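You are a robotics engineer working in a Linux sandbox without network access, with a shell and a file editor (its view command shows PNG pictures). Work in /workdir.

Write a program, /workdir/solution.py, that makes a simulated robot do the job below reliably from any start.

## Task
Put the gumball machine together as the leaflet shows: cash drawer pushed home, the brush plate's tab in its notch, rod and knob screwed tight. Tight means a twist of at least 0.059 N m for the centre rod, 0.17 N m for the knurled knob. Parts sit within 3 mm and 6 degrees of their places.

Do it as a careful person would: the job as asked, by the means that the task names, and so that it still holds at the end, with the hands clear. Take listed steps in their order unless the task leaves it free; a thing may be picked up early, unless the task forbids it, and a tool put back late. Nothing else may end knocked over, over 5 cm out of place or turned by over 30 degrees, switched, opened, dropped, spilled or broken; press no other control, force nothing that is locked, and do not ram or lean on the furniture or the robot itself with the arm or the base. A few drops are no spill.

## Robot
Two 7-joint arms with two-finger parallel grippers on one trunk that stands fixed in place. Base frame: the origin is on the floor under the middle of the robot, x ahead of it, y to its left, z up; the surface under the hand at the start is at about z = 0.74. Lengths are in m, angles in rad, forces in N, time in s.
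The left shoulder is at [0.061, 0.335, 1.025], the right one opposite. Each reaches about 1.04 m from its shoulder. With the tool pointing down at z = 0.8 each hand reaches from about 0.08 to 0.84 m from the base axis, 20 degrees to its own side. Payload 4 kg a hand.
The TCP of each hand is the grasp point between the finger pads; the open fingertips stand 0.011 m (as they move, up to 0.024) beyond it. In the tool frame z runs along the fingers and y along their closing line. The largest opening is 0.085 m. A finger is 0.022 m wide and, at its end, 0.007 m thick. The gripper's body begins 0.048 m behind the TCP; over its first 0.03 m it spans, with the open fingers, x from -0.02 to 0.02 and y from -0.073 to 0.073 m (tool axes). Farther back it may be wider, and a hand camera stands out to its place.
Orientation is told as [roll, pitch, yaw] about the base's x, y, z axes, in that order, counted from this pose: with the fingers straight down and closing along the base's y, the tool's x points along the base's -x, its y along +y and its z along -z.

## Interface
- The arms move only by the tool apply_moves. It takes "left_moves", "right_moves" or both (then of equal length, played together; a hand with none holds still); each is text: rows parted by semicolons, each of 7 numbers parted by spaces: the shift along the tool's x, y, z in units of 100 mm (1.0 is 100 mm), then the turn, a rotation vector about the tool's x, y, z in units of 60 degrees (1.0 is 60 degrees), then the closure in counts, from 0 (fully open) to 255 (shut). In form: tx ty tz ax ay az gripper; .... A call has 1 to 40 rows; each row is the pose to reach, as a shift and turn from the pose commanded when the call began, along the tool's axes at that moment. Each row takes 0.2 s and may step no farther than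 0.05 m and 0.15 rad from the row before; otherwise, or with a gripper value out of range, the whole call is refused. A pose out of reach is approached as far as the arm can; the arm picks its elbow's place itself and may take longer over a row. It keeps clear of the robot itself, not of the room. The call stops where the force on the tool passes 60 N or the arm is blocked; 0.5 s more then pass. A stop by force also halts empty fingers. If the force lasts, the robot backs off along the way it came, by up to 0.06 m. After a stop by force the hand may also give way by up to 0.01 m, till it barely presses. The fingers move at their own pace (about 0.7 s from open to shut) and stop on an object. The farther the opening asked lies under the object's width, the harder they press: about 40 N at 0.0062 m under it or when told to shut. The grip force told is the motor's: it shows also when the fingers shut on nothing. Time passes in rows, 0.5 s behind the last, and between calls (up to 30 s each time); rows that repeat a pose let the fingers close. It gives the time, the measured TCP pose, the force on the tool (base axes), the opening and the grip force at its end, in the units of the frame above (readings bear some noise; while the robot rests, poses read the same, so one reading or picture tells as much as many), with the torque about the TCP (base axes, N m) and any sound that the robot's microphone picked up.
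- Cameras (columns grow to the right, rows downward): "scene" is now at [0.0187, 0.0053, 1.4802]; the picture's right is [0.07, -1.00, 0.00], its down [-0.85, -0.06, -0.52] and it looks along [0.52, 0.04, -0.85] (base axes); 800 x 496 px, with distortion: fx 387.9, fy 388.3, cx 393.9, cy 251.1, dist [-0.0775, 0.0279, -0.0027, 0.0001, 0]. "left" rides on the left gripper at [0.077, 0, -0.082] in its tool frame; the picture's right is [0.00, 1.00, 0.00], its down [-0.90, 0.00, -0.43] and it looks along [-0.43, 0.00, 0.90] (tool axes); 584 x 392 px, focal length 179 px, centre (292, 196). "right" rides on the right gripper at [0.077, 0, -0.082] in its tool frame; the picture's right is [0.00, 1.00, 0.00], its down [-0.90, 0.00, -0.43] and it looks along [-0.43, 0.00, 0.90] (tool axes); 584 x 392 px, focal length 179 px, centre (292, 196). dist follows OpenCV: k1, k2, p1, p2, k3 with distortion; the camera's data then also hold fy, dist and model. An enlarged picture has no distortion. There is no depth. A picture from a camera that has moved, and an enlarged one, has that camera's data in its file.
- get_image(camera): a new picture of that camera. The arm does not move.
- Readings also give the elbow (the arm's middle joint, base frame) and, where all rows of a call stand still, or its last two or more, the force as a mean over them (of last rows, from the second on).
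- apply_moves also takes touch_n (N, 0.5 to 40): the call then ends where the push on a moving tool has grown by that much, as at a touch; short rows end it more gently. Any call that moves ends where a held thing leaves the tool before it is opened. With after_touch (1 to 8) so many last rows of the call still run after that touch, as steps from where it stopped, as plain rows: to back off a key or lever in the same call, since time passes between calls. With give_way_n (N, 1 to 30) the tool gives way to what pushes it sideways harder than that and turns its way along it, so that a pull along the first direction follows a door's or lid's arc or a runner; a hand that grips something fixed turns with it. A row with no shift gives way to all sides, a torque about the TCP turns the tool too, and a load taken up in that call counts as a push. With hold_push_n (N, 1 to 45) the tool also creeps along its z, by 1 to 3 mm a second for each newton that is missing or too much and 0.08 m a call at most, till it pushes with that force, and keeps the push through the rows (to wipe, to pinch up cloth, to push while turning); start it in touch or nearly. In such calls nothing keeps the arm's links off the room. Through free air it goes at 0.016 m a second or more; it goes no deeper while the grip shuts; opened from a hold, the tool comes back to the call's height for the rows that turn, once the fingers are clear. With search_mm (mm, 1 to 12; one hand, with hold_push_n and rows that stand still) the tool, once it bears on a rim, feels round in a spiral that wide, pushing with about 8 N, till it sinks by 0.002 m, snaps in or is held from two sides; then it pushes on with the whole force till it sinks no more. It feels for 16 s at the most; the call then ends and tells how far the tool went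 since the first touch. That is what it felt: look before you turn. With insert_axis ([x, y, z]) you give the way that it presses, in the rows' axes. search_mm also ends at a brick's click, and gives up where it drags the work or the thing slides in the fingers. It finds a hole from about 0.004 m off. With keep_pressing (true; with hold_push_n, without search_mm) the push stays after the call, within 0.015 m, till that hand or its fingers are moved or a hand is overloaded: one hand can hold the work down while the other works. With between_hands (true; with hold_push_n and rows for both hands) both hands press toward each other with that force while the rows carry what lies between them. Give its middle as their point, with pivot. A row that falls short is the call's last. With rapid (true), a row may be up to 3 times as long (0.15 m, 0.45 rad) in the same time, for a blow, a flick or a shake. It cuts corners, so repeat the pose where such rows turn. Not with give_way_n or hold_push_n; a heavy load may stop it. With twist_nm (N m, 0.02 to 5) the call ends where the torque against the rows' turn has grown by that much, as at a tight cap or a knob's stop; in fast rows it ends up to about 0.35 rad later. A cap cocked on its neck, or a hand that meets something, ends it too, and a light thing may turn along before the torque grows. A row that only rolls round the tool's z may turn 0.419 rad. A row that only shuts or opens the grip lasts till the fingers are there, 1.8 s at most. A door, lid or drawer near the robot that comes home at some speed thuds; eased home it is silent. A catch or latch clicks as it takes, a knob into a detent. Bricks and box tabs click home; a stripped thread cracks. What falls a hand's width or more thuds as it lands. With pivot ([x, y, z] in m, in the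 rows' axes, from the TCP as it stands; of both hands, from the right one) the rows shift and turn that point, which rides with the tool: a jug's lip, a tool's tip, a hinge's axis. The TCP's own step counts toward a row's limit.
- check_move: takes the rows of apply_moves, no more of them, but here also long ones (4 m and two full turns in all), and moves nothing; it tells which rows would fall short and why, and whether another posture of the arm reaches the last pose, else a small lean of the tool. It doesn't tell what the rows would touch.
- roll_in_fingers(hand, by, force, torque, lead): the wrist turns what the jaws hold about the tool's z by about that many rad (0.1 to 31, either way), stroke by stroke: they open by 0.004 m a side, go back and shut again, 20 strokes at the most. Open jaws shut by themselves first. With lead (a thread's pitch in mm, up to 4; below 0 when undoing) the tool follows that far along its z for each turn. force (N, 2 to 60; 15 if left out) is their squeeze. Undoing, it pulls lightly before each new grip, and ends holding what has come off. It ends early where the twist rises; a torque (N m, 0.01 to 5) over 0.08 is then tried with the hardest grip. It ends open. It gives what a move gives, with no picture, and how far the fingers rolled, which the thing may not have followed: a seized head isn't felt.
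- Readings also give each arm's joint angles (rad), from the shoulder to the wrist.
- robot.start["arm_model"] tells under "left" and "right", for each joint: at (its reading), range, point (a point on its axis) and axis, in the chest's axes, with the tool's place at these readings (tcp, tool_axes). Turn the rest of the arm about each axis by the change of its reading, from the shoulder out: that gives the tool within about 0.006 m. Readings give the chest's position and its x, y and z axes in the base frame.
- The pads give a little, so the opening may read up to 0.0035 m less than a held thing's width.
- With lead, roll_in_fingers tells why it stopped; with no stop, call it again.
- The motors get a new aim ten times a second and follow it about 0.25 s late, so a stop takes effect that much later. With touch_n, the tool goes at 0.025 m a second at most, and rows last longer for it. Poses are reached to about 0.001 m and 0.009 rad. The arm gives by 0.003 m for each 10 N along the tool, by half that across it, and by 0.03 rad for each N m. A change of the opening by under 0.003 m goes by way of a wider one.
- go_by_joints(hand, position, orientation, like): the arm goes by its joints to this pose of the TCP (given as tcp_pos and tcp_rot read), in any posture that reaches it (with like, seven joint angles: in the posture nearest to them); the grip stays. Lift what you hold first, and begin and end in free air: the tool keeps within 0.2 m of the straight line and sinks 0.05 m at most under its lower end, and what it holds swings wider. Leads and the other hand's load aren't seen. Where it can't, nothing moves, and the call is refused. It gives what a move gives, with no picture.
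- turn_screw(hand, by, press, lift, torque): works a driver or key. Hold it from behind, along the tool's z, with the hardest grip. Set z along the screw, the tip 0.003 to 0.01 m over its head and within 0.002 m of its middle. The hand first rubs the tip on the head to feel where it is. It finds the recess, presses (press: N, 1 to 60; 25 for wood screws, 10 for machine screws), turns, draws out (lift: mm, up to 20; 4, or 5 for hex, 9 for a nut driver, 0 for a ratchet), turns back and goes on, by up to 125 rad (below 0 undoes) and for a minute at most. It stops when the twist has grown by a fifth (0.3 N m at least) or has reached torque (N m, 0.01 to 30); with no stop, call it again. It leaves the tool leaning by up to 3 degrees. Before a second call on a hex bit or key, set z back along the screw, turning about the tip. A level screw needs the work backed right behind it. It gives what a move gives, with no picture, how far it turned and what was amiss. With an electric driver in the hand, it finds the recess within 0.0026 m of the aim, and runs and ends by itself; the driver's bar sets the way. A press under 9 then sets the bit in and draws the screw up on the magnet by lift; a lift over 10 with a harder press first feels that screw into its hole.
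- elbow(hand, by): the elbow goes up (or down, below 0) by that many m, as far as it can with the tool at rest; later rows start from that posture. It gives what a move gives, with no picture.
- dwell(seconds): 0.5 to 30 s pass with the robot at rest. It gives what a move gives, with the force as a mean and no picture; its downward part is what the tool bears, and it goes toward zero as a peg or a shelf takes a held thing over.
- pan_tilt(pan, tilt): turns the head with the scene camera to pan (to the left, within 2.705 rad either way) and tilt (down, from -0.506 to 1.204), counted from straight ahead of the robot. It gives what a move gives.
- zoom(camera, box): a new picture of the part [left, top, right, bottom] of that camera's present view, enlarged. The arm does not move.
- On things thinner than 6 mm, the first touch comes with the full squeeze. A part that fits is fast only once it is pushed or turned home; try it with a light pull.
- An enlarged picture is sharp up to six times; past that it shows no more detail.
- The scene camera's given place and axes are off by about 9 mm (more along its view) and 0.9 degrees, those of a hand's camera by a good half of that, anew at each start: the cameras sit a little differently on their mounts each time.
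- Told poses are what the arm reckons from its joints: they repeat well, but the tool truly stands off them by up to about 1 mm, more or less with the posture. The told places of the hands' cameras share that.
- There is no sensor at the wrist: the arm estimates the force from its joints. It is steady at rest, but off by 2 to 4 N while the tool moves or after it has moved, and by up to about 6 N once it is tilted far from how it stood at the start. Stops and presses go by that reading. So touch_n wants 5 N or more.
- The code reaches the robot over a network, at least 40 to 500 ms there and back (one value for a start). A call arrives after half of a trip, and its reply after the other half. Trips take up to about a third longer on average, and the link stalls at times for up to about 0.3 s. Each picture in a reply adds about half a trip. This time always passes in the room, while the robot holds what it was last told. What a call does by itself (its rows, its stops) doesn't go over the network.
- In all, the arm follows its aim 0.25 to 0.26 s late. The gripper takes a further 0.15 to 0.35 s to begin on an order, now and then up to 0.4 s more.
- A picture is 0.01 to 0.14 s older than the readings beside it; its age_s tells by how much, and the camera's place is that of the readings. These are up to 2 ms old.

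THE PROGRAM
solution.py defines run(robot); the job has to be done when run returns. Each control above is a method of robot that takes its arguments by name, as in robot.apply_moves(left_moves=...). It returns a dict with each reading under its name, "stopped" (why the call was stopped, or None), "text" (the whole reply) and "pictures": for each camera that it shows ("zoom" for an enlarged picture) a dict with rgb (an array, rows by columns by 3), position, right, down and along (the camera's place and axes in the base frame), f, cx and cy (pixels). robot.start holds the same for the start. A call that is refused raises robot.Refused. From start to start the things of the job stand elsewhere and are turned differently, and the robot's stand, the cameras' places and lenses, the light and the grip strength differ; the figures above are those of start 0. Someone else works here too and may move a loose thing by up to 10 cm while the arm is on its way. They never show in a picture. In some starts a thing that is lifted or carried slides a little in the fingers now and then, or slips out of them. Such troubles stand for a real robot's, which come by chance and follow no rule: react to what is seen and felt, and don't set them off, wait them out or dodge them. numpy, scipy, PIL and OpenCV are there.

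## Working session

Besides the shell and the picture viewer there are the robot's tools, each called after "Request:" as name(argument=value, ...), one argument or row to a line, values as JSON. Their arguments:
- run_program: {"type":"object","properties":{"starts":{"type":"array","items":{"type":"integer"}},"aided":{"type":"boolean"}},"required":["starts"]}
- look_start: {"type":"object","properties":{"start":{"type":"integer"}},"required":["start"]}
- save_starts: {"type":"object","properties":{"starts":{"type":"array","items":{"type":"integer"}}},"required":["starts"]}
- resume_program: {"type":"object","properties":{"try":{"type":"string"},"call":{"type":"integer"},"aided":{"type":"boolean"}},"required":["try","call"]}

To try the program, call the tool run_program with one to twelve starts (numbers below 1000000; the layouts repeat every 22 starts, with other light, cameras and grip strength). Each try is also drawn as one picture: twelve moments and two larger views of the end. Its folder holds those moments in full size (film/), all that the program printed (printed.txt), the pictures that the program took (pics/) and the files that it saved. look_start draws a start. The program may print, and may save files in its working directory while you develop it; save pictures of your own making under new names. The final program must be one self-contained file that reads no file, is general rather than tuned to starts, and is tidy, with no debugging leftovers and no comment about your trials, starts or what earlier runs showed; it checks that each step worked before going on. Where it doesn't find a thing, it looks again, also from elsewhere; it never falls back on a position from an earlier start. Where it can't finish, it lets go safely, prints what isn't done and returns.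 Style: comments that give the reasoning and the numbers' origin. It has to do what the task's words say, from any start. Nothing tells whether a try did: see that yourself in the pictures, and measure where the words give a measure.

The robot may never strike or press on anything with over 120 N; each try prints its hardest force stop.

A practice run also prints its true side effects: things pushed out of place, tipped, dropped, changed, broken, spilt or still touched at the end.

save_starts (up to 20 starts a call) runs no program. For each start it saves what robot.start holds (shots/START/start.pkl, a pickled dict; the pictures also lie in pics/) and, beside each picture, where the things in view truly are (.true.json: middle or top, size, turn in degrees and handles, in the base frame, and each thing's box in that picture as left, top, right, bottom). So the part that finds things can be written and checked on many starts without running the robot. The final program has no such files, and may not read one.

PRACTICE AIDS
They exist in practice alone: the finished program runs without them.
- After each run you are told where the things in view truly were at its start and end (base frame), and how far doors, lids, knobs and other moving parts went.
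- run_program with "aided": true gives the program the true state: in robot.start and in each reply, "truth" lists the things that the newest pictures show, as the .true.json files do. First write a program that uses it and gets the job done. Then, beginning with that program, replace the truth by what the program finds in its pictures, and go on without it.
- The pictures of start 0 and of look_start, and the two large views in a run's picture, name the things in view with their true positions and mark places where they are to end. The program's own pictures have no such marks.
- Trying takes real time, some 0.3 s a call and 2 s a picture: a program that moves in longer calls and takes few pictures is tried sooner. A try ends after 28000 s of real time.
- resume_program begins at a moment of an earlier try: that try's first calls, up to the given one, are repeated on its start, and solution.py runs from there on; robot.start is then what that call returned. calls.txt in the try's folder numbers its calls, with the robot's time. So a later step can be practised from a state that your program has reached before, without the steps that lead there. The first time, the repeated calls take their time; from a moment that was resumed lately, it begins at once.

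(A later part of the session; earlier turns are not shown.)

```bash
cd /workdir; cat src/s7*.py
```

```text
# ---------------------------------------------------------------- keeping track

SEARCH = ('body', 'block', 'lid', 'wheel', 'drawer', 'ring', 'plate', 'globe', 'knob')  # the plainest first
# A part matches by 0.35 to 0.8 in the scene camera and by 0.5 to 0.9 in a hand's, less in the
# shade of the fingers; other things seldom by more than 0.3.
FAINT, LIKELY, SURE = 0.2, 0.28, 0.4
# The views for measuring a camera's mount: turn, tilt, height over the part, shift to the side.
# Turns tell the camera's place, heights and tilts its direction. The last repeats the first.
ROUND = ((0, 0, 0.05, 0), (2, 0, 0.05, 0), (-2, 0, 0.05, 0), (0, 0, 0.19, 0.09), (0, 0, 0.19, -0.09),
         (0, 0.55, 0.06, 0), (0, 0, 0.05, 0))
MOUNT_UNITS = np.array([MM, MM, MM, 0.002, 0.002, 0.002])


def surroundings(shape, pose, margin):
    """Points that span the part and a margin round it."""
    return (put(pose, shape.hull)[:, None] + margin * unit(np.arange(4) * np.pi / 2)).reshape(-1, 3)


class Scout:
    """Moves the arms about and knows where the things are."""

    def __init__(self, robot):
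        self.robot = robot
        self.arms = [Arm(robot, side) for side in ('left', 'right')]
        self.things = {}            # name: frame
        self.mounted = []           # the parts that are on the machine
        self.doubted = set()        # the things that may no longer be at their frames
        self.fallen = set()         # those that may no longer stand level on the table
        self.missed = set()         # those that a hunt has not found
        self.mistaken = []          # names and frames that a closer look has ruled out
        self.close_ups = {}         # name: the arm and the view that it was last inspected with
        self.scene_mount = np.zeros(6)
        self.scene_error = 0.035    # how far the scene camera errs on the table, till it is measured
        self.scene_box = None
        self.planner = None

    def go(self, arm, goal):
        """Takes a hand to the goal, with the other out of the way. An empty hand travels above
        all loose things, wherever they may have been put; a part is carried as low as it can be."""
        for other in self.arms:
            if other is not arm and not np.allclose(other.pose, other.parking):
                self.travel(other, other.parking)
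        self.travel(arm, goal)

    def travel(self, arm, goal):
        lumps = laden(arm.load, arm.held) if arm.load else hand_lumps(arm.opening)
        least = min(arm.pose[2], goal[2]) if arm.load else TABLE + 0.19
        stopped = arm.play(self.planner.route(arm, goal, lumps, without(self.things, arm.load), least))
        if stopped:
            arm.exit = [arm.in_reach(shifted(arm.pose, 0.08 * UP))]
            raise Setback(f'the {arm.side} arm was stopped: {stopped}')

    def park(self):
        for arm in self.arms:
            if not np.allclose(arm.pose, arm.parking):
                if self.planner:
                    self.travel(arm, arm.parking)
                else:       # the hands begin above everything
                    arm.move(np.r_[0.52, 0.3 * arm.sign, 1.12, 0, 0, 0], arm.parking)

    def look_at(self, point, arms=None):
        """Takes a hand to where it sees this point from above. Returns its arm."""
        plan = best_of(self.planner.lookouts(point, self.things, arms))
        if not plan:
            raise Setback('no hand can look at the machine', 'body')
        self.go(plan.arm, plan.grip)
        return plan.arm

    def pegged(self):
        """Whether the rod stands on its block, as it does at first."""
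        if 'rod' not in self.things:
            return True
        rod = self.things['rod']
        return ('rod' not in self.fallen and abs(rod[2, 3] - TABLE - PEG) < MM
                and apart(rod, self.things.get('block', rod)) < 0.01)

    def over_machine(self, name, pose):
        """Whether a part at this frame is on the machine, or would fall onto it."""
        ground = SHAPES[name].ground(pose)
        return ground[2, 3] > TABLE + 0.06 and apart(ground, self.things['body']) < 0.1

    def note(self, name, pose):
        """Notes a thing's frame, and those of the things that ride on it."""
        if name == 'body' and name in self.things:
            change = pose @ np.linalg.inv(self.things[name])
            self.things.update({part: change @ self.things[part] for part in self.mounted})
        if name == 'block' and self.pegged():
            self.things['rod'] = moved(pose, np.r_[PEG * UP, 0, 0, 0])
        self.things[name] = pose

    def doubt(self, name, dropped=None):
        """Has a thing looked for at the next survey. Till then it is steered round where it was,
        or under the frame that it has dropped from."""
        if name == 'rod' and self.pegged():
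            self.doubted.add('block')
        if name in self.mounted:
            self.mounted.remove(name)
            dropped = self.things[name]
        if dropped is not None and name in ORDER:
            ground = SHAPES[name].ground(dropped)
            ground[2, 3] = TABLE + PEG * (apart(ground, self.things['block']) < 0.03)
            self.things[name] = landing_of(name, self.things['body']) if self.over_machine(name, dropped) else ground
            self.fallen.add(name)
        self.doubted.add(name)
        self.mistaken = [entry for entry in self.mistaken if entry[0] not in self.doubted]

    def scene_view(self):
        """An enlarged picture of the table from the head."""
        self.park()
        if not self.scene_box:
            self.robot.pan_tilt(pan=0.1, tilt=0.85)
            whole = self.robot.get_image(camera='scene')['pictures']['scene']
            top = CELLS[Table(View(whole, camera_of(whole), self.scene_mount), {}).top > 0]
            top = top[norm(top[:, :2], axis=1) < 1.05]
            self.scene_box = zoom_box(whole, camera_of(whole), np.r_[top - 0.03 * UP, top + 0.1 * UP])
        picture = self.robot.zoom(camera='scene', box=self.scene_box)['pictures']['zoom']
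        return View(picture, camera_of(picture), self.scene_mount)

    def chart(self, view):
        table = Table(view, self.things)
        table.room -= self.scene_error
        self.planner = Planner(self.arms, table)

    def ruled_out(self, name, pose):
        middle = SHAPES[name].middle
        return any(name == other and norm(put(pose, middle) - put(place, middle)) < 0.015
                   for other, place in self.mistaken)

    def guesses(self, view, name, least):
        """The frames where this view shows the thing at least so well, the best first."""
        view.hide(without(self.things, name, *(self.mounted if name == 'body' else ['rod'] * (name == 'block'))))
        found = [entry for rest in SHAPES[name].rests[:None if name in self.fallen else 1]
                 for entry in candidates(view, name, self.planner.table, rest)]
        return [pose for match, pose in sorted(found, key=lambda entry: -entry[0])
                if match > least and not self.ruled_out(name, pose)][:3]

    def sightings(self, view, name):
        """Where the head sees a thing, unless that is where it is known to be; the best first."""
        shape, known, match = SHAPES[name], self.things.get(name), 0
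        if name == 'rod' and (self.pegged() or name not in self.doubted):
            return []       # too thin for the head to watch
        if name in self.fallen and name in self.doubted:
            return [known] * bool(self.over_machine(name, known)) + self.guesses(view, name, LIKELY)
        if known is not None:
            view.focus(known, self.things)
            match = view.match(shape, settle_on(view, shape, known, 0.003 + self.scene_error))[0]
        return self.guesses(view, name, max(LIKELY, match + 0.1)) if match < SURE else []

    def survey(self):
        """Looks over the table. What is new, has moved or is in doubt is then inspected by a hand."""
        view = self.scene_view()
        self.chart(view)
        self.doubted |= set(SEARCH) - set(self.things)
        known, news = dict(self.things), {}
        for name in (*SEARCH, 'rod'):
            news[name] = [] if name in self.mounted else self.sightings(view, name)
            if news[name]:
                self.note(name, news[name][0])
        if not any(news.values()) and not self.doubted:
            return
        self.chart(view)
        for name, poses in news.items():
            if poses and not any(self.inspect(name, pose) for pose in poses):
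                if name in known:
                    self.note(name, known[name])
                else:
                    del self.things[name]
            if name in self.doubted:
                self.hunt(name)
        self.chart(view)

    def inspect(self, name, guess):
        """Has a hand look at the thing from above. Returns whether it is there."""
        if self.ruled_out(name, guess):
            return False
        pose = self.measure_fallen(name, guess) if name in self.fallen else self.measure(name, guess)
        if pose is None:
            self.mistaken.append((name, guess))
            return False
        self.note(name, pose)
        self.doubted.discard(name)
        self.missed.discard(name)
        # A part that stands on its thread may be held by it, and is not lifted off again.
        if name in THREAD and self.over_machine(name, pose) and lean_of(pose) < LEVEL:
            landing = landing_of(name, self.things['body'])
            if apart(pose, landing) < 0.003 and pose[2, 3] < landing[2, 3] + 0.002:
                self.mounted.append(name)
                self.fallen.discard(name)
        return True

    def measure(self, name, guess):
        """The frame of a thing that stands level near the guess, or None."""
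        # Under the globe the body hardly shows, but the machine's top marks its axis as well.
        mark = name
        if name == 'body' and 'globe' in self.mounted:
            mark = 'lid' if 'lid' in self.mounted else 'rod'
        shape, aim = (SHAPES[name], guess) if mark == name else (MOUNTED[mark], seat_of(mark, guess))
        span = 0.012 + self.scene_error
        for plan in self.planner.lookouts(put(aim, shape.height * UP), self.things):
            self.go(plan.arm, plan.grip)
            view = plan.arm.view(surroundings(shape, aim, span))
            view.focus(aim, without(self.things, name, *self.mounted))
            # Till a camera's mount is measured, its height is off as well.
            pose = locate(view, shape, aim, span, 0.02 * (not plan.arm.calibrated))
            if view.match(shape, pose)[0] < SURE:
                break
            if mark in ('body', 'plate'):
                pose = front_of(view, pose) if mark == 'body' else turned_to_fit(view, shape, pose)
            if pose is not None:
                self.close_ups[mark] = (plan.arm, view)
                return upright(pose[:2, 3], yaw_of(pose if mark == name else guess), guess[2, 3])
        return None

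    def measure_fallen(self, name, guess):
        """The frame of a part that lies in any way near the guess, or None."""
        shape, span = SHAPES[name], 0.03
        ground, reach = shape.ground(guess), span + max(shape.radius, shape.height / 2)
        for plan in self.planner.lookouts(put(ground, shape.middle), self.things)[:1]:
            self.go(plan.arm, plan.grip)
            view = plan.arm.view(put(ground, corners(-reach, reach, -reach, reach, 0, shape.height)))
            view.hide(around(self.things, name, ground))
            pose = locate_fallen(view, shape, ground, span)
            match, shown = view.match(shape, pose)
            if match > SURE and shown > 0.4:
                return turned_to_fit(view, shape, pose) if name == 'plate' else pose
        return None

    def hunt(self, name):
        """Looks with the hands for a thing: where it was, and from there all over the table."""
        spots = CELLS[::50, ::50][self.planner.table.top[::50, ::50] > -0.04]
        if name in self.things:
            if self.inspect(name, self.things[name]):
                return
            self.fallen |= {name} & set(ORDER)
            start = self.things[name][:3, 3]
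        else:       # what the head has never seen is most likely behind the body
            start = self.things['body'][:3, 3] * [1.15, 1.15, 1] if 'body' in self.things else spots.mean(axis=0)
        for spot in sorted(spots, key=lambda spot: norm(spot - start)):
            for plan in self.planner.lookouts(spot, self.things)[:1]:
                self.go(plan.arm, plan.grip)
                view = plan.arm.view(spot + corners(-0.15, 0.15, -0.15, 0.15, 0, 0))
                if any(self.inspect(name, pose) for pose in self.guesses(view, name, LIKELY)):
                    return
        if name in self.missed:
            raise GiveUp(f'the {name} is nowhere on the table')
        self.missed.add(name)
        raise Setback(f'the {name} is not to be found', name)

    def calibrate(self, arm):
        """Measures the mount of a hand's camera: only the true one lets views from all round
        agree on where a part stands."""
        def poses_for(name):
            top = put(self.things[name], SHAPES[name].height * UP)
            azimuth = arm.azimuth(top)
            poses = [shifted(look_pose(top, azimuth + turn, tilt, height), side * unit(azimuth + np.pi / 2))
                     for turn, tilt, height, side in ROUND]
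            return [pose for pose in map(arm.in_reach, poses)
                    if self.planner.price(arm, [pose], hand_lumps(0.085), self.things) < 0.25 + abs(pose[4])]

        def merit(name):
            return len(poses_for(name)) - 8 * abs(norm(self.things[name][:2, 3] - arm.shoulder[:2]) - 0.52)

        name = max(('body', 'wheel', 'ring', 'drawer', 'lid', 'plate'), key=merit)
        shape, part, views, seen = SHAPES[name], self.things[name], [], []
        for pose in poses_for(name):
            self.go(arm, pose)
            views.append(arm.view(surroundings(shape, part, 0.02)))
            views[-1].focus(part, self.things)
            seen.append(settle_on(views[-1], shape, part, 0.021, lift=0.02))
            if views[-1].match(shape, seen[-1])[0] < SURE:
                raise Setback(f'the {name} is no longer where it was', name)
        mount, freedom = arm.mount, np.r_[SLIDE, TURN[:shape.period > 0]] * [MM, MM, MM, 0.02, 0.02, 0.02]

        def misses(x):
            for view in views:
                view.remount(mount + x[:6] * MOUNT_UNITS)
            return [view.misses(moved(part, x[6:] @ freedom), edges) for view, edges in zip(views, snapped)]

        for tolerance in (5, 0.5, 0.25):
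            snapped = [view.snap(shape, pose, 0.8 * MM) for view, pose in zip(views, seen)]
            x = solve(lambda x: np.concatenate(misses(x)), 6 + len(freedom), tolerance)
            worst = max(np.median(abs(miss)) if len(miss) else np.inf for miss in misses(x))
            mount, part = mount + x[:6] * MOUNT_UNITS, moved(part, x[6:] @ freedom)
            seen = [view.fit(shape, part, np.r_[SLIDE, LIFT], (1.5, 0.8)) for view in views]
        if len(views) < 4 or worst > 0.6:
            raise Setback(f'the views of the {arm.side} camera disagree', name)
        arm.mount, arm.calibrated = mount, True
        self.close_ups[name] = (arm, views[-1])
        for name, (other, view) in self.close_ups.items():
            if other is arm and name in self.things:
                view.remount(mount)
                self.note(name, settle_on(view, SHAPES[name], self.things[name], 0.015))

    def calibrate_scene(self):
        """Measures the mount of the scene camera on the things that the hands have measured."""
        view, pairs = self.scene_view(), []
        for name in SEARCH:
            view.hide({})
            seen = settle_on(view, SHAPES[name], self.things[name], self.scene_error)
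            if view.match(SHAPES[name], seen)[0] > SURE:
                pairs.append((self.things[name], view.snap(SHAPES[name], seen, 2 * MM)))
        if len(pairs) < 4:
            raise Setback('the head sees too few of the parts')

        def misses(x):
            view.remount(self.scene_mount + x * MOUNT_UNITS)
            # The weight keeps the pull toward the told mount in proportion to the hands' errors.
            return 0.1 * np.concatenate([view.misses(pose, edges) for pose, edges in pairs])

        for tolerance in (2, 0.3, 0.1):
            self.scene_mount = self.scene_mount + solve(misses, 6, tolerance) * MOUNT_UNITS
        self.scene_error = 0.0
```

```bash
cd /workdir; cat src/s8*.py
```

```text
# ---------------------------------------------------------------- the job

BASE = dict(ring='rod', lid='rod', knob='lid')      # what a part is lined up with, if not the body
RUN_UP = dict(rod=0.012, globe=0.014, ring=0.018)   # these come down far before they can touch
# Two parts can catch on a ledge: the plate with its tab beside the notch, where it has a degree of
# play, and the ring with its hub on the rod's hexagon, where it has 1.2 mm. For each, the ledge's
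# height over the seat, and the x, y and turns that lead off it.
LEDGES = dict(plate=(0.0047, [(0, 0, turn) for turn in (0, 0.05, -0.05, 0.05, -0.05, 0)]),
              ring=(0.0035, [(0, 0, 0), *(0.0008 * unit(np.arange(12) * np.pi / 3)), (0, 0, 0)]))
# The twists to screw to: well over the 0.059 and 0.17 N m asked, since the arm only estimates them.
TWIST = dict(rod=0.12, knob=0.26)
TOUCH = 6           # N; the estimated force wanders by 2 to 4
DEEP = 0.0015       # a part that stops within this of its seat's height is down
SETBACKS = 14       # so many failed steps are made up for


class Job(Scout):
    """Handles the parts."""

    def __init__(self, robot):
        super().__init__(robot)
        self.done = []          # the parts that are checked to be home
        self.site = None        # the body's frame, once that and the drawer's way are fit for work

    # ------------------------------------------------------------ picking up and setting down

    def grasp(self, name, plan):
        """Closes the fingers on a thing, after a last look at it."""
        arm, shape, grip, known = plan.arm, SHAPES[name], GRIPS[name], self.things[name]
        arm.set_fingers(grip.opening)
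        self.go(arm, backed(plan.grip, BACK))
        view = arm.view(surroundings(shape, known, 0.012))
        view.focus(known, self.things)
        part = settle_on(view, shape, known, 0.009, np.pi / 6 if name == 'rod' else 0.2)
        if name in self.fallen:
            part = loosened(view, shape, part)
        if view.match(shape, part)[0] < SURE:
            raise Setback(f'the {name} is no longer where it was', name)
        self.note(name, part)
        pose = pose_of(part @ np.linalg.inv(known) @ tool_frame(plan.grip), plan.grip[3])
        arm.move(backed(pose, BACK - 0.01), speed=0.05)
        arm.exit = [backed(pose, BACK)]
        if arm.move(pose, speed=0.025, touch=TOUCH + 2):
            raise Setback(f'the fingers met something at the {name}', name, part)
        arm.set_fingers(0)
        if abs(arm.opening - grip.width) > 0.0035:
            raise Setback(f'the fingers shut to {arm.opening / MM:.0f} mm at the {name}', name, part)
        arm.load, arm.held = name, np.linalg.inv(arm.tool) @ part

    def pick(self, name, plan):
        """Grasps a part and lifts it clear. One that has fallen may be wedged, and is lifted by touch."""
        arm = plan.arm
        self.grasp(name, plan)
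        part = self.things[name]
        rise = rise_of(name, part)
        if self.over_machine(name, part):
            rise = max(rise, TABLE + HOVER[name] - part[2, 3])
        if arm.move(shifted(arm.pose, rise * UP), speed=0.08, touch=2 * TOUCH * (name in self.fallen)):
            self.let_go(arm)
            raise Setback(f'the {name} is stuck', name, part)
        arm.exit = []
        self.fallen.discard(name)

    def look_in_hand(self, arm):
        """Measures how the part sits in the fingers. As a rule it has only been pushed to their
        middle. If it has slid, that was along the pads or about their closing line."""
        name, shape, grip = arm.load, SHAPES[arm.load], GRIPS[arm.load]
        slack = shape.height - grip.low     # it can sink by this before it is lost
        view = arm.view(np.vstack([surroundings(shape, arm.tool @ arm.held, 0.008) - z * UP for z in (0, slack / 2)]))
        if name == 'rod':       # its flats sink into the pads; what lies between, no finger hides
            shape, view.hidden = shape.strip(arm.held[1, :3], 4.5), np.zeros_like(view.hidden)
        across, point = arm.tool[:3, 1], np.array(grip.point)
        part = before = moved(arm.tool @ arm.held, np.r_[-put(arm.held, point)[1] * across, 0, 0, 0])
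        if view.match(shape, before)[1] > 0.15:     # from over the drawer's box, the fingers hide more
            level = np.r_[SLIDE, TURN[:shape.period > 0]]
            steady = view.fit(shape, before, level)
            swung = [turned(before, put(before, point), angle * across)
                     for angle in steps(0.5, min(0.05, 0.002 / shape.height))]
            shifts = np.array([x * np.cross(across, UP) - z * UP
                               for x, z in product(steps(0.012, 0.001), np.arange(-0.006, slack, 0.002))])
            starts = [steady, *(view.search(shape, some, shifts, 0.001) for some in np.array_split(swung, 21))]
            slid = view.best(shape, (view.fit(shape, start, np.r_[level, LIFT, [np.r_[0, 0, 0, across]]])
                                     for start in starts))
            part = slid if view.evidence(shape, slid) > 1.1 * view.evidence(shape, steady) + 6 else steady
            if view.match(shape, part)[0] < FAINT:
                raise Setback(f'the {name} does not show in the fingers')
        arm.held = np.linalg.inv(arm.tool) @ part

    def lower(self, arm, goal, run_up=np.inf, beyond=0.002):
        """Lowers the held part to this frame by touch. Returns how far it stays above it."""
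        end = arm.pose_for(goal, arm.held)
        if arm.pose[2] - end[2] < run_up + MM or not arm.move(shifted(end, run_up * UP), touch=TOUCH + 2):
            arm.move(shifted(end, -beyond * UP), speed=0.012, touch=TOUCH)
        return (arm.tool @ arm.held)[2, 3] - goal[2, 3]

    def let_go(self, arm):
        """Opens the fingers and draws them back."""
        name = arm.load
        arm.release(GRIPS[name].opening)
        arm.exit = [backed(arm.pose, BACK)]
        arm.leave()

    def set_down(self, arm, goal, height=RAISE):
        """Sets the held part down from this height. Returns whether the place was free."""
        name = arm.load
        self.go(arm, arm.in_reach(shifted(arm.pose_for(goal, arm.held), height * UP)))
        with suppress(Setback):     # it is set down by touch all the same
            self.look_in_hand(arm)
        arm.exit = [arm.pose]
        if self.lower(arm, goal, 0.018) > 0.008:
            arm.leave()
            return False
        self.note(name, goal)
        self.let_go(arm)
        return True

    def put_back(self, arm):
        """Sets the held part down after a setback. If the machine may stand elsewhere now, the
        part comes down from above its height."""
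        top = max(self.things[name][2, 3] + SHAPES[name].height for name in ('body', *self.mounted))
        height, taken = top - TABLE + 0.02 if 'body' in self.doubted else RAISE, []
        for _ in range(3):
            plan = self.planner.refuge(arm, self.things, taken)
            if not plan:
                break
            if 'body' in self.doubted:
                arm.move(arm.in_reach(np.r_[arm.pose[:2], max(plan.grip[2] + height, arm.pose[2]), arm.pose[3:]]))
            if self.set_down(arm, plan.goal, height):
                return
            taken.append(plan.goal[:3, 3])
        raise Setback(f'there is no free place for the {arm.load}')

    def set_aside(self, name, lanes, site):
        """Takes a part to a better place, and turns it toward upright if it has tipped over."""
        tipped = lean_of(self.things[name]) > TIPPED
        plan = self.planner.aside(name, self.things, lanes, site)
        if not plan:
            raise Setback(f'no hand can take the {name} to a free place', name)
        self.pick(name, plan)
        if not self.set_down(plan.arm, plan.goal):
            raise Setback(f'something is in the way of the {name}')
        if tipped:      # it may have swung in the fingers, and tipped again
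            self.doubt(name, plan.goal)

    def slide_body(self, site):
        """Draws the body over the table by its post."""
        body = self.things['body']
        shift = site[:3, 3] - body[:3, 3]
        plans = []
        for plan in self.planner.grips('body', body, self.things):
            poses = [shifted(plan.grip, shift / 2), shifted(plan.grip, shift), backed(shifted(plan.grip, shift), BACK)]
            plans.append(plan._replace(cost=plan.cost + self.planner.price(
                plan.arm, poses, hand_lumps(GRIPS['body'].opening), without(self.things, 'body'))))
        plan = best_of(plans)
        if not plan:
            raise Setback('no hand can move the body', 'body')
        arm = plan.arm
        self.grasp('body', plan)
        arm.exit = []
        shift = site[:3, 3] - self.things['body'][:3, 3]
        arm.move(shifted(arm.pose, shift * (1 + 0.005 / norm(shift))), speed=0.04)     # the arm gives by 5 mm
        self.note('body', site)
        self.let_go(arm)
        if not self.inspect('body', site):
            raise Setback('the body has not arrived', 'body')

    def prepare(self):
        """Brings the body where the hands can work on it, and clears the drawer's way."""
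        site, lanes, blockers = self.planner.site(without(self.things, *self.mounted))
        self.done = []      # a drawer that is in already has to be checked again
        if blockers:
            self.set_aside(blockers[0], lanes, site)
        elif apart(site, self.things['body']) > MM:
            self.slide_body(site)
        else:
            self.site = site

    # ------------------------------------------------------------ mounting

    def sight(self, arm, name, hover):
        """Carries the part near its hovering frame, and measures it and what it goes onto.
        Returns the body's frame, centred on that."""
        base = BASE.get(name, 'body')
        shape, known = MOUNTED[base], self.things[base]
        self.go(arm, self.planner.sighting(arm, arm.pose_for(hover, arm.held), base, self.things))
        self.look_in_hand(arm)
        view = arm.view(surroundings(shape, known, 0.008))
        view.focus(known, without(self.things, name))
        view.hidden |= arm.shadow(view, arm.tool)
        seen = settle_on(view, shape, known, 0.006, np.inf if base == 'rod' else 0.06)
        if view.match(shape, seen)[0] < SURE:
            raise Setback('the machine is no longer where it was', 'body')
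        if base == 'body':
            self.note('body', seen)
        return upright(seen[:2, 3], yaw_of(self.things['body']))

    def pass_ledge(self, arm, seat):
        """Lowers the part till it just brushes its ledge, and moves it about there while it sinks
        by 2 mm. Pressed harder on the ledge, it would tip in the fingers."""
        height, moves = LEDGES[arm.load]
        stops = [seat @ upright((x, y), turn, height - depth)
                 for (x, y, turn), depth in zip(moves, np.linspace(-0.0005, 0.0015, len(moves)))]
        if self.lower(arm, stops[0], RUN_UP.get(arm.load, np.inf), beyond=0) < DEEP:
            poses = [arm.pose_for(stop, arm.held) for stop in stops]
            arm.play([pose for a, b in zip(poses, poses[1:]) for pose in between(a, b, 1, 0.02)])

    def put_on(self, name, plan):
        """Lowers the held part over the machine's axis till it is seated, or bears on its thread."""
        arm, yaw = plan.arm, yaw_of(plan.goal) - yaw_of(self.things['body'])
        # A plate that has jammed has turned in the fingers, which its camera can't always see.
        for _ in range(1 if name == 'plate' else 3):
            base = self.sight(arm, name, seat_of(name, self.things['body'], HOVER[name], yaw=yaw))
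            if name == 'knob' and not self.coaxial(arm):
                raise Setback('the knob sits askew in the fingers')
            hover, seat = arm.pose_for(seat_of(name, base, HOVER[name], yaw=yaw), arm.held), landing_of(name, base, yaw)
            self.go(arm, hover)
            arm.exit = [hover]
            if name in LEDGES:
                self.pass_ledge(arm, seat)
            short = self.lower(arm, seat, RUN_UP.get(name, np.inf))
            if short > DEEP and name not in LEDGES:
                arm.press([arm.pose] * 2, 6, search_mm=3)
                short = (arm.tool @ arm.held)[2, 3] - seat[2, 3]
            if short < DEEP:
                self.things[name] = seat
                self.mounted.append(name)
                return
            arm.leave()
        raise Setback(f'the {name} does not go down')

    @staticmethod
    def coaxial(arm):
        """Whether the held part would run true when the wrist turns, and is still well in the grip."""
        grip = GRIPS[arm.load]
        off = put(arm.held, grip.low * UP) - fingertip(grip.width) * UP
        return norm(off[:2]) < 0.0012 and abs(off[2]) < 0.008 and arm.held[2, 2] < -np.cos(0.03)

    def sits_right(self, arm, name):
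        """Whether this arm's camera shows the part level on its seat."""
        shape, seat = MOUNTED[name], self.things[name]
        view = arm.view(surroundings(shape, seat, 0.01))
        view.focus(seat, self.things)
        level = settle_on(view, shape, seat, 0.003, np.inf if name == 'rod' else 0.1)
        if view.match(shape, level)[0] < SURE or loosened(view, shape, level) is not level:
            return False
        self.things[name] = level
        return True

    def check(self, arm, name):
        """Looks at a mounted part from the hand that has let go of it and, in doubt, from elsewhere."""
        top = put(self.things[name], SHAPES[name].height * UP)
        if not (arm and self.sits_right(arm, name) or self.sits_right(self.look_at(top), name)):
            raise Setback(f'the {name} does not sit right', name)

    def screw(self, arm, name):
        """Turns a part home with the fingers. It is tight when the twist is reached twice, and
        the second time without turning further."""
        arm.exit = [shifted(arm.pose, BACK * UP)]
        left, was_tight = 2 * np.pi * (THREAD[name] + 0.004) / PITCH, False
        for _ in range(12):
            rolled, tight = arm.roll(3 if was_tight else 14, TWIST[name])
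            if tight and was_tight and abs(rolled) < 0.2:
                arm.release(GRIPS[name].opening)
                arm.leave()
                self.things[name] = seat_of(name, upright(arm.pose[:2]))
                return
            left, was_tight = left - abs(rolled), tight
            if left < 0:
                break
        raise Setback(f'the {name} does not get tight', name)

    def regrip(self, name):
        """Takes hold of a part that stands on its thread, from straight above."""
        plan = self.planner.screwing(name, self.things)
        if not plan:
            raise Setback(f'no hand can turn the {name}', 'body')
        self.grasp(name, plan)
        return plan.arm

    def put_drawer_in(self, arm):
        """Lands the drawer's end on the plinth's lip, and slides it in as far as the hand can."""
        name = 'drawer'
        for lift in (0.0005, 0.0015, -0.0005):      # the slot is 2.4 mm higher than the drawer
            body = self.sight(arm, name, seat_of(name, self.things['body'], HOVER[name] + 0.03, DRAWER_CLEAR))
            clear, over, lip, inside = (
                arm.pose_for(seat_of(name, body, height, out), arm.held)
                for height, out in ((HOVER[name], DRAWER_CLEAR), (HOVER[name], DRAWER_LIP),
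                                    (SEAT[name] + lift, DRAWER_LIP), (SEAT[name] + lift, DRAWER_IN)))
            self.go(arm, clear)
            arm.move(over, speed=0.06)
            arm.move(lip, speed=0.02)
            arm.exit = [lip, clear]
            arm.move(inside, speed=0.02, touch=TOUCH + 2)
            if norm((arm.real - inside)[:2]) < 0.008:
                self.things[name] = seat_of(name, body, out=DRAWER_IN)
                self.mounted.append(name)
                return
            arm.leave()
        raise Setback('the drawer does not go in')

    def drawer_gap(self, arm):
        """How far the drawer stands out, from a picture of it and the body."""
        body = self.things['body']
        front = MOUNTED['drawer']
        view = arm.view(np.r_[surroundings(SHAPES['body'], body, 0.005),
                              put(seat_of('drawer', body, out=DRAWER_IN + 0.01), front.hull)])
        body = settle_on(view, SHAPES['body'], body, 0.006, 0.06)
        home = seat_of('drawer', body)
        drawer = view.search(front, [home], np.arange(-0.003, 0.045, MM)[:, None] * home[:3, 0], MM)
        drawer = view.fit(front, drawer, SLIDE)
        if min(view.match(SHAPES['body'], body)[0], view.match(front, drawer)[0]) < LIKELY:
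            raise Setback('the drawer does not show in the body', 'body')
        self.note('body', body)
        self.things['drawer'] = drawer
        return (drawer - home)[:3, 3] @ home[:3, 0]

    def push_drawer_home(self):
        """Pushes the drawer's handle with shut fingertips, till a picture shows no gap."""
        plan = self.planner.pushing(self.things)
        if not plan:
            raise Setback('no hand can push the drawer', 'body')
        arm, planned = plan.arm, self.things['body']
        for beyond in (0.0005, 0.0015, 0.003, None):
            arm.set_fingers(0.085)
            gap = self.drawer_gap(self.look_at(put(planned, np.array([0.07, 0, 0.03])), [arm]))
            if gap < MM:
                return
            if beyond is None:
                raise Setback('the drawer does not go home')
            out = self.things['body'][:3, 0]
            end = pose_of(self.things['body'] @ np.linalg.inv(planned) @ tool_frame(plan.grip), plan.grip[3])
            start = shifted(end, (gap + 0.008) * out)
            arm.set_fingers(0)
            self.go(arm, shifted(start, 0.06 * UP))
            arm.exit = [arm.pose]
            if arm.move(start, speed=0.025, touch=TOUCH + 2):
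                raise Setback('the fingers met something before the drawer', 'body')
            arm.exit = [start, *arm.exit]
            arm.move(shifted(end, -beyond * out), speed=0.012, touch=TOUCH + 3)
            arm.leave()

    def mount(self, name):
        """Takes the next step with this part."""
        arm, part = None, self.things[name]
        if name not in self.mounted:
            plan = self.planner.direct(name, part, self.things) if lean_of(part) < TIPPED else None
            if not plan:
                self.set_aside(name, np.zeros((0, 5)), self.things['body'])
                return
            arm = plan.arm
            self.pick(name, plan)
            if name == 'drawer':
                self.put_drawer_in(arm)
            else:
                self.put_on(name, plan)
            if name not in THREAD or not self.coaxial(arm):
                self.let_go(arm)
        if name in THREAD:
            arm = arm if arm and arm.load else self.regrip(name)
            self.screw(arm, name)
        if name == 'drawer':
            self.push_drawer_home()
        else:
            self.check(arm, name)
        self.done.append(name)

    # ------------------------------------------------------------ the whole

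    def step(self):
        self.survey()
        if self.scene_error:
            for arm in self.arms:
                if not arm.calibrated:
                    self.calibrate(arm)
            self.calibrate_scene()
        # Till the wheel covers its post, a body that has been moved can be drawn back.
        elif self.site is None or len(self.mounted) < 2 and apart(self.site, self.things['body']) > 0.015:
            self.prepare()
        else:
            self.mount(ORDER[len(self.done)])

    def free_hands(self):
        """Backs out, and sets down what is held."""
        for arm in self.arms:
            if arm.load in ('body', *self.mounted):
                self.let_go(arm)
            elif arm.load:
                arm.leave()
                self.put_back(arm)
            elif arm.exit or arm.closure == 255:
                arm.set_fingers(min(arm.opening + 0.012, 0.085))
                arm.leave()

    def work(self):
        setbacks = 0
        for _ in range(40 + SETBACKS):
            try:
                self.free_hands()
                if len(self.done) == len(ORDER):
                    self.park()
                    return
                self.step()
            except (Setback, self.robot.Refused) as setback:
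                print(f'Trying again: {setback}.')
                if getattr(setback, 'lost', None):
                    self.doubt(setback.lost, setback.dropped)
                setbacks += 1
                if setbacks > SETBACKS:
                    break
        raise GiveUp('too many steps have failed')

    def retire(self):
        """Sets down what is held and takes the hands away, as far as that is possible."""
        for _ in range(3):
            with suppress(Setback, self.robot.Refused):
                self.free_hands()
                self.park()
                return
        print('The hands could not be cleared.')


def run(robot):
    job = Job(robot)
    try:
        job.work()
        print('The gumball machine is put together.')
    except GiveUp as reason:
        print(f'Giving up: {reason}. Not done: {", ".join(ORDER[len(job.done):])}.')
        job.retire()
```

View /workdir/start0/pics/000_scene.png

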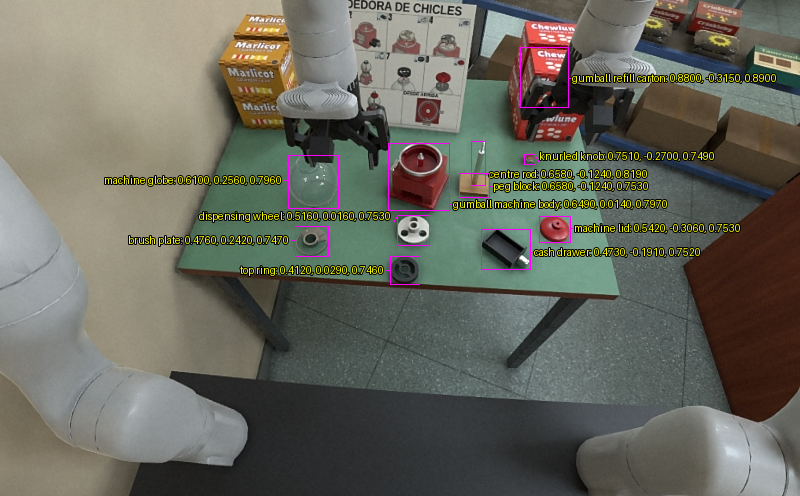

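```bash
cd /workdir; cat dev/ed.py dev/lv.py dev/v13.py dev/x3.py; ls runs
```

```text
import glob
def sub(a,b,cnt=1):
    hits=[f for f in sorted(glob.glob('/workdir/src/s?_*.py')) if a in open(f).read()]
    n=sum(open(f).read().count(a) for f in hits)
    assert n>=1 and (cnt==0 or n==cnt),(n,a)
    for f in hits:
        s=open(f).read(); open(f,'w').write(s.replace(a,b))
def cut(a,b,new):
    """replace from a up to (not including) b"""
    hits=[f for f in sorted(glob.glob('/workdir/src/s?_*.py')) if a in open(f).read()]
    assert len(hits)==1,(hits,a); s=open(hits[0]).read(); assert s.count(a)==1,a; i=s.index(a); j=s.index(b,i+1) if b else len(s)
    open(hits[0],'w').write(s[:i]+new+s[j:])
import pickle,sys,time,glob,json
for f in sorted(glob.glob('/workdir/src/s?_*.py')): exec(open(f).read())
exec(open('/workdir/dev/vt.py').read().split("np.set_printoptions")[1].join(["np.set_printoptions",""]))
def load(run):
    d='/workdir/runs/'+run; L=pickle.load(open(d+'/log.pkl','rb'))
    for e,f in zip(L,sorted(glob.glob(d+'/pics/*_zoom.png'),key=lambda f:int(f.split('/')[-1].split('_')[0]))): e['file']=f
    return {e['n']:e for e in L}
def view_of(e,mount=None):
    pic=dict(e['pic']); pic['rgb']=cv2.imread(e['file'])[:,:,::-1].copy()
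    if 'told' in e:
        v=View(pic,e['told'],e['mount'] if mount is None else mount); v.hidden=v.fingers=v.outline(e['tool'],finger_solids(e['opening']))
    else: v=View(pic,camera_of(pic),np.zeros(6) if mount is None else mount)
    return v,pic
def truths(e): return {t['name'].split()[-1]:t for t in e['truth'] or []}
if __name__=='__main__' and sys.argv[0].endswith('lv.py'):
    L=load(sys.argv[1]); ims=[]
    for n in map(int,sys.argv[3:]):
        e=L[n]; v,pic=view_of(e)
        im=drawv(v,pic,[((MOUNTED if m else SHAPES)[nm],T) for nm,m,T in e.get('fits',[])]); cv2.putText(im,'%d %s'%(n,e.get('why','')),(5,15),0,.5,(255,255,255)); ims.append(im)
    mosaic(ims,int(sys.argv[2]),size=(584,392))
exec(open('/workdir/dev/lv.py').read())
np.set_printoptions(precision=2,linewidth=220)
class FA: pass
ims=[]
ob=View.best; rec={}
def best(self,shape,poses):
    poses=list(poses); b=ob(self,shape,poses); rec.update(shape=shape,slid=b,first=poses[0]); return b
View.best=best
V=[]
for r,n in (('019_start9',355),('021_start29',346),('021_start29',364),('021_start22',283),('021_start32',415)):
        e=load(r)[n]; v,pic=view_of(e); nm=e['load']; rec.clear()
        a=FA(); a.load,a.held,a.tool=nm,e['held'],e['tool']; a.view=lambda p:v
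        Job.__new__(Job).look_in_hand(a)
        S=rec['shape']; U=a.tool@a.held; W=rec['slid']; V.append((v,U))
        if len(ims)<9: ims+=[drawv(v,pic,[]),drawv(v,pic,[(S,U)]),drawv(v,pic,[(S,W)])]
mosaic(ims,3,size=(584,392))
for r,n in (('021_start29',339),('021_start22',275),('021_start32',408),('021_start22',296),('021_start29',376)):
        e=load(r)[n]; v,pic=view_of(e); V.append((v,e['fits'][0][2]))
for r,z in ((12.28,4.1),(12.28,14.1),(10.45,16.9),(8,0),(11.5,15.5),(9,17.3),(7,17.3)):
    S=Shape([arc(r,z,step=1)],tubes=SHAPES['knob'].tubes); print(r,z,np.array([v.match(S,T)[0] for v,T in V]))
@_dev
def run(robot):
    r=_Robot(robot); job=Job(r)
    def truth():
        for n,t in _TR.items():
            if n in SHAPES and t.get('tilt',0)<30: job.things[n]=_tpose(t)
            elif n in SHAPES: job.things[n]=upright(t['centre'])
        job.things['block']=upright(job.things['block'][:2,3],yaw_of(job.things['block']))
    v=job.scene_view(); truth(); job.scene_error=0.015; job.chart(v)
    for name,h in (('knob',.12),('knob',.2),('knob',.16),('knob',.24),('rod',.08),('ring',.2),('ring',.24),('lid',.22),('drawer',.08),('globe',.18)):
        try:
            if name not in job.things or _TR[name].get('tilt',0)>5 or job.things[name][2,3]<.7: continue
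            plans=job.planner.grips(name,job.things[name],job.things,.45)
            if not plans: continue
            p=plans[0]; arm=p.arm; g=GRIPS[name]; old=dict(_TR[name])
            arm.set_fingers(g.opening); job.go(arm,backed(p.grip,BACK)); rep=r.get_image(camera=arm.side)
            if norm(np.subtract(_TR[name]['centre'],old['centre']))>.002:
                truth(); continue
            arm.move(p.grip,speed=.06); arm.set_fingers(0)
            if arm.opening<.008:
                arm.set_fingers(.05); arm.move(backed(p.grip,BACK)); job.scene_view(); truth(); continue
            way=(np.array([.55,0,0])-p.grip[:3])*[1,1,0]; way/=norm(way)
            arm.move(shifted(p.grip,RAISE*UP),speed=.08); arm.move(arm.in_reach(shifted(p.grip,(h-.02)*UP)),speed=.2)
            arm.closure=0; arm.move(arm.in_reach(shifted(p.grip,(h+.03)*UP+.05*way)),speed=.08)
            r.dwell(seconds=1.5); v=job.scene_view(); t=_TR[name]; truth()
            _say('DROP',name,h,'landed',(np.subtract(t['centre'],old['centre'])*1000),'tilt',t.get('tilt'),'yaw',t['yaw'],t.get('foot_top_z'))
            if t.get('tilt',0)>3 and t['centre'][2]>.7:
                c=np.array(t['centre'])
                for q in job.planner.lookouts(c,job.things)[:2]:
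                    job.go(q.arm,q.grip); q.arm.view(c+corners(-1,1,-1,1,0,0)*(.09 if name=='rod' else .045))
                    _say('  view',_TR[name])
        except Setback as e: _say('setback',name,e)
    job.park()
002_start0
003_start0
004_start4
005_start4
006_start9
007_start0
007_start1
007_start10
007_start11
007_start2
007_start3
007_start4
007_start5
007_start6
007_start7
007_start8
007_start9
008_start9
009_start9
010_start9
011_start9
012_start9
013_start9
014_start9
015_start9
016_start9
017_start9
018_start9
019_start9
020_start0
020_start1
020_start10
020_start7
021_start22
021_start23
021_start29
021_start32
022_start23
023_start0
023_start1
023_start10
023_start11
023_start2
023_start3
023_start32
023_start4
023_start5
023_start6
023_start7
023_start8
024_start22
024_start23
024_start29
024_start32
```

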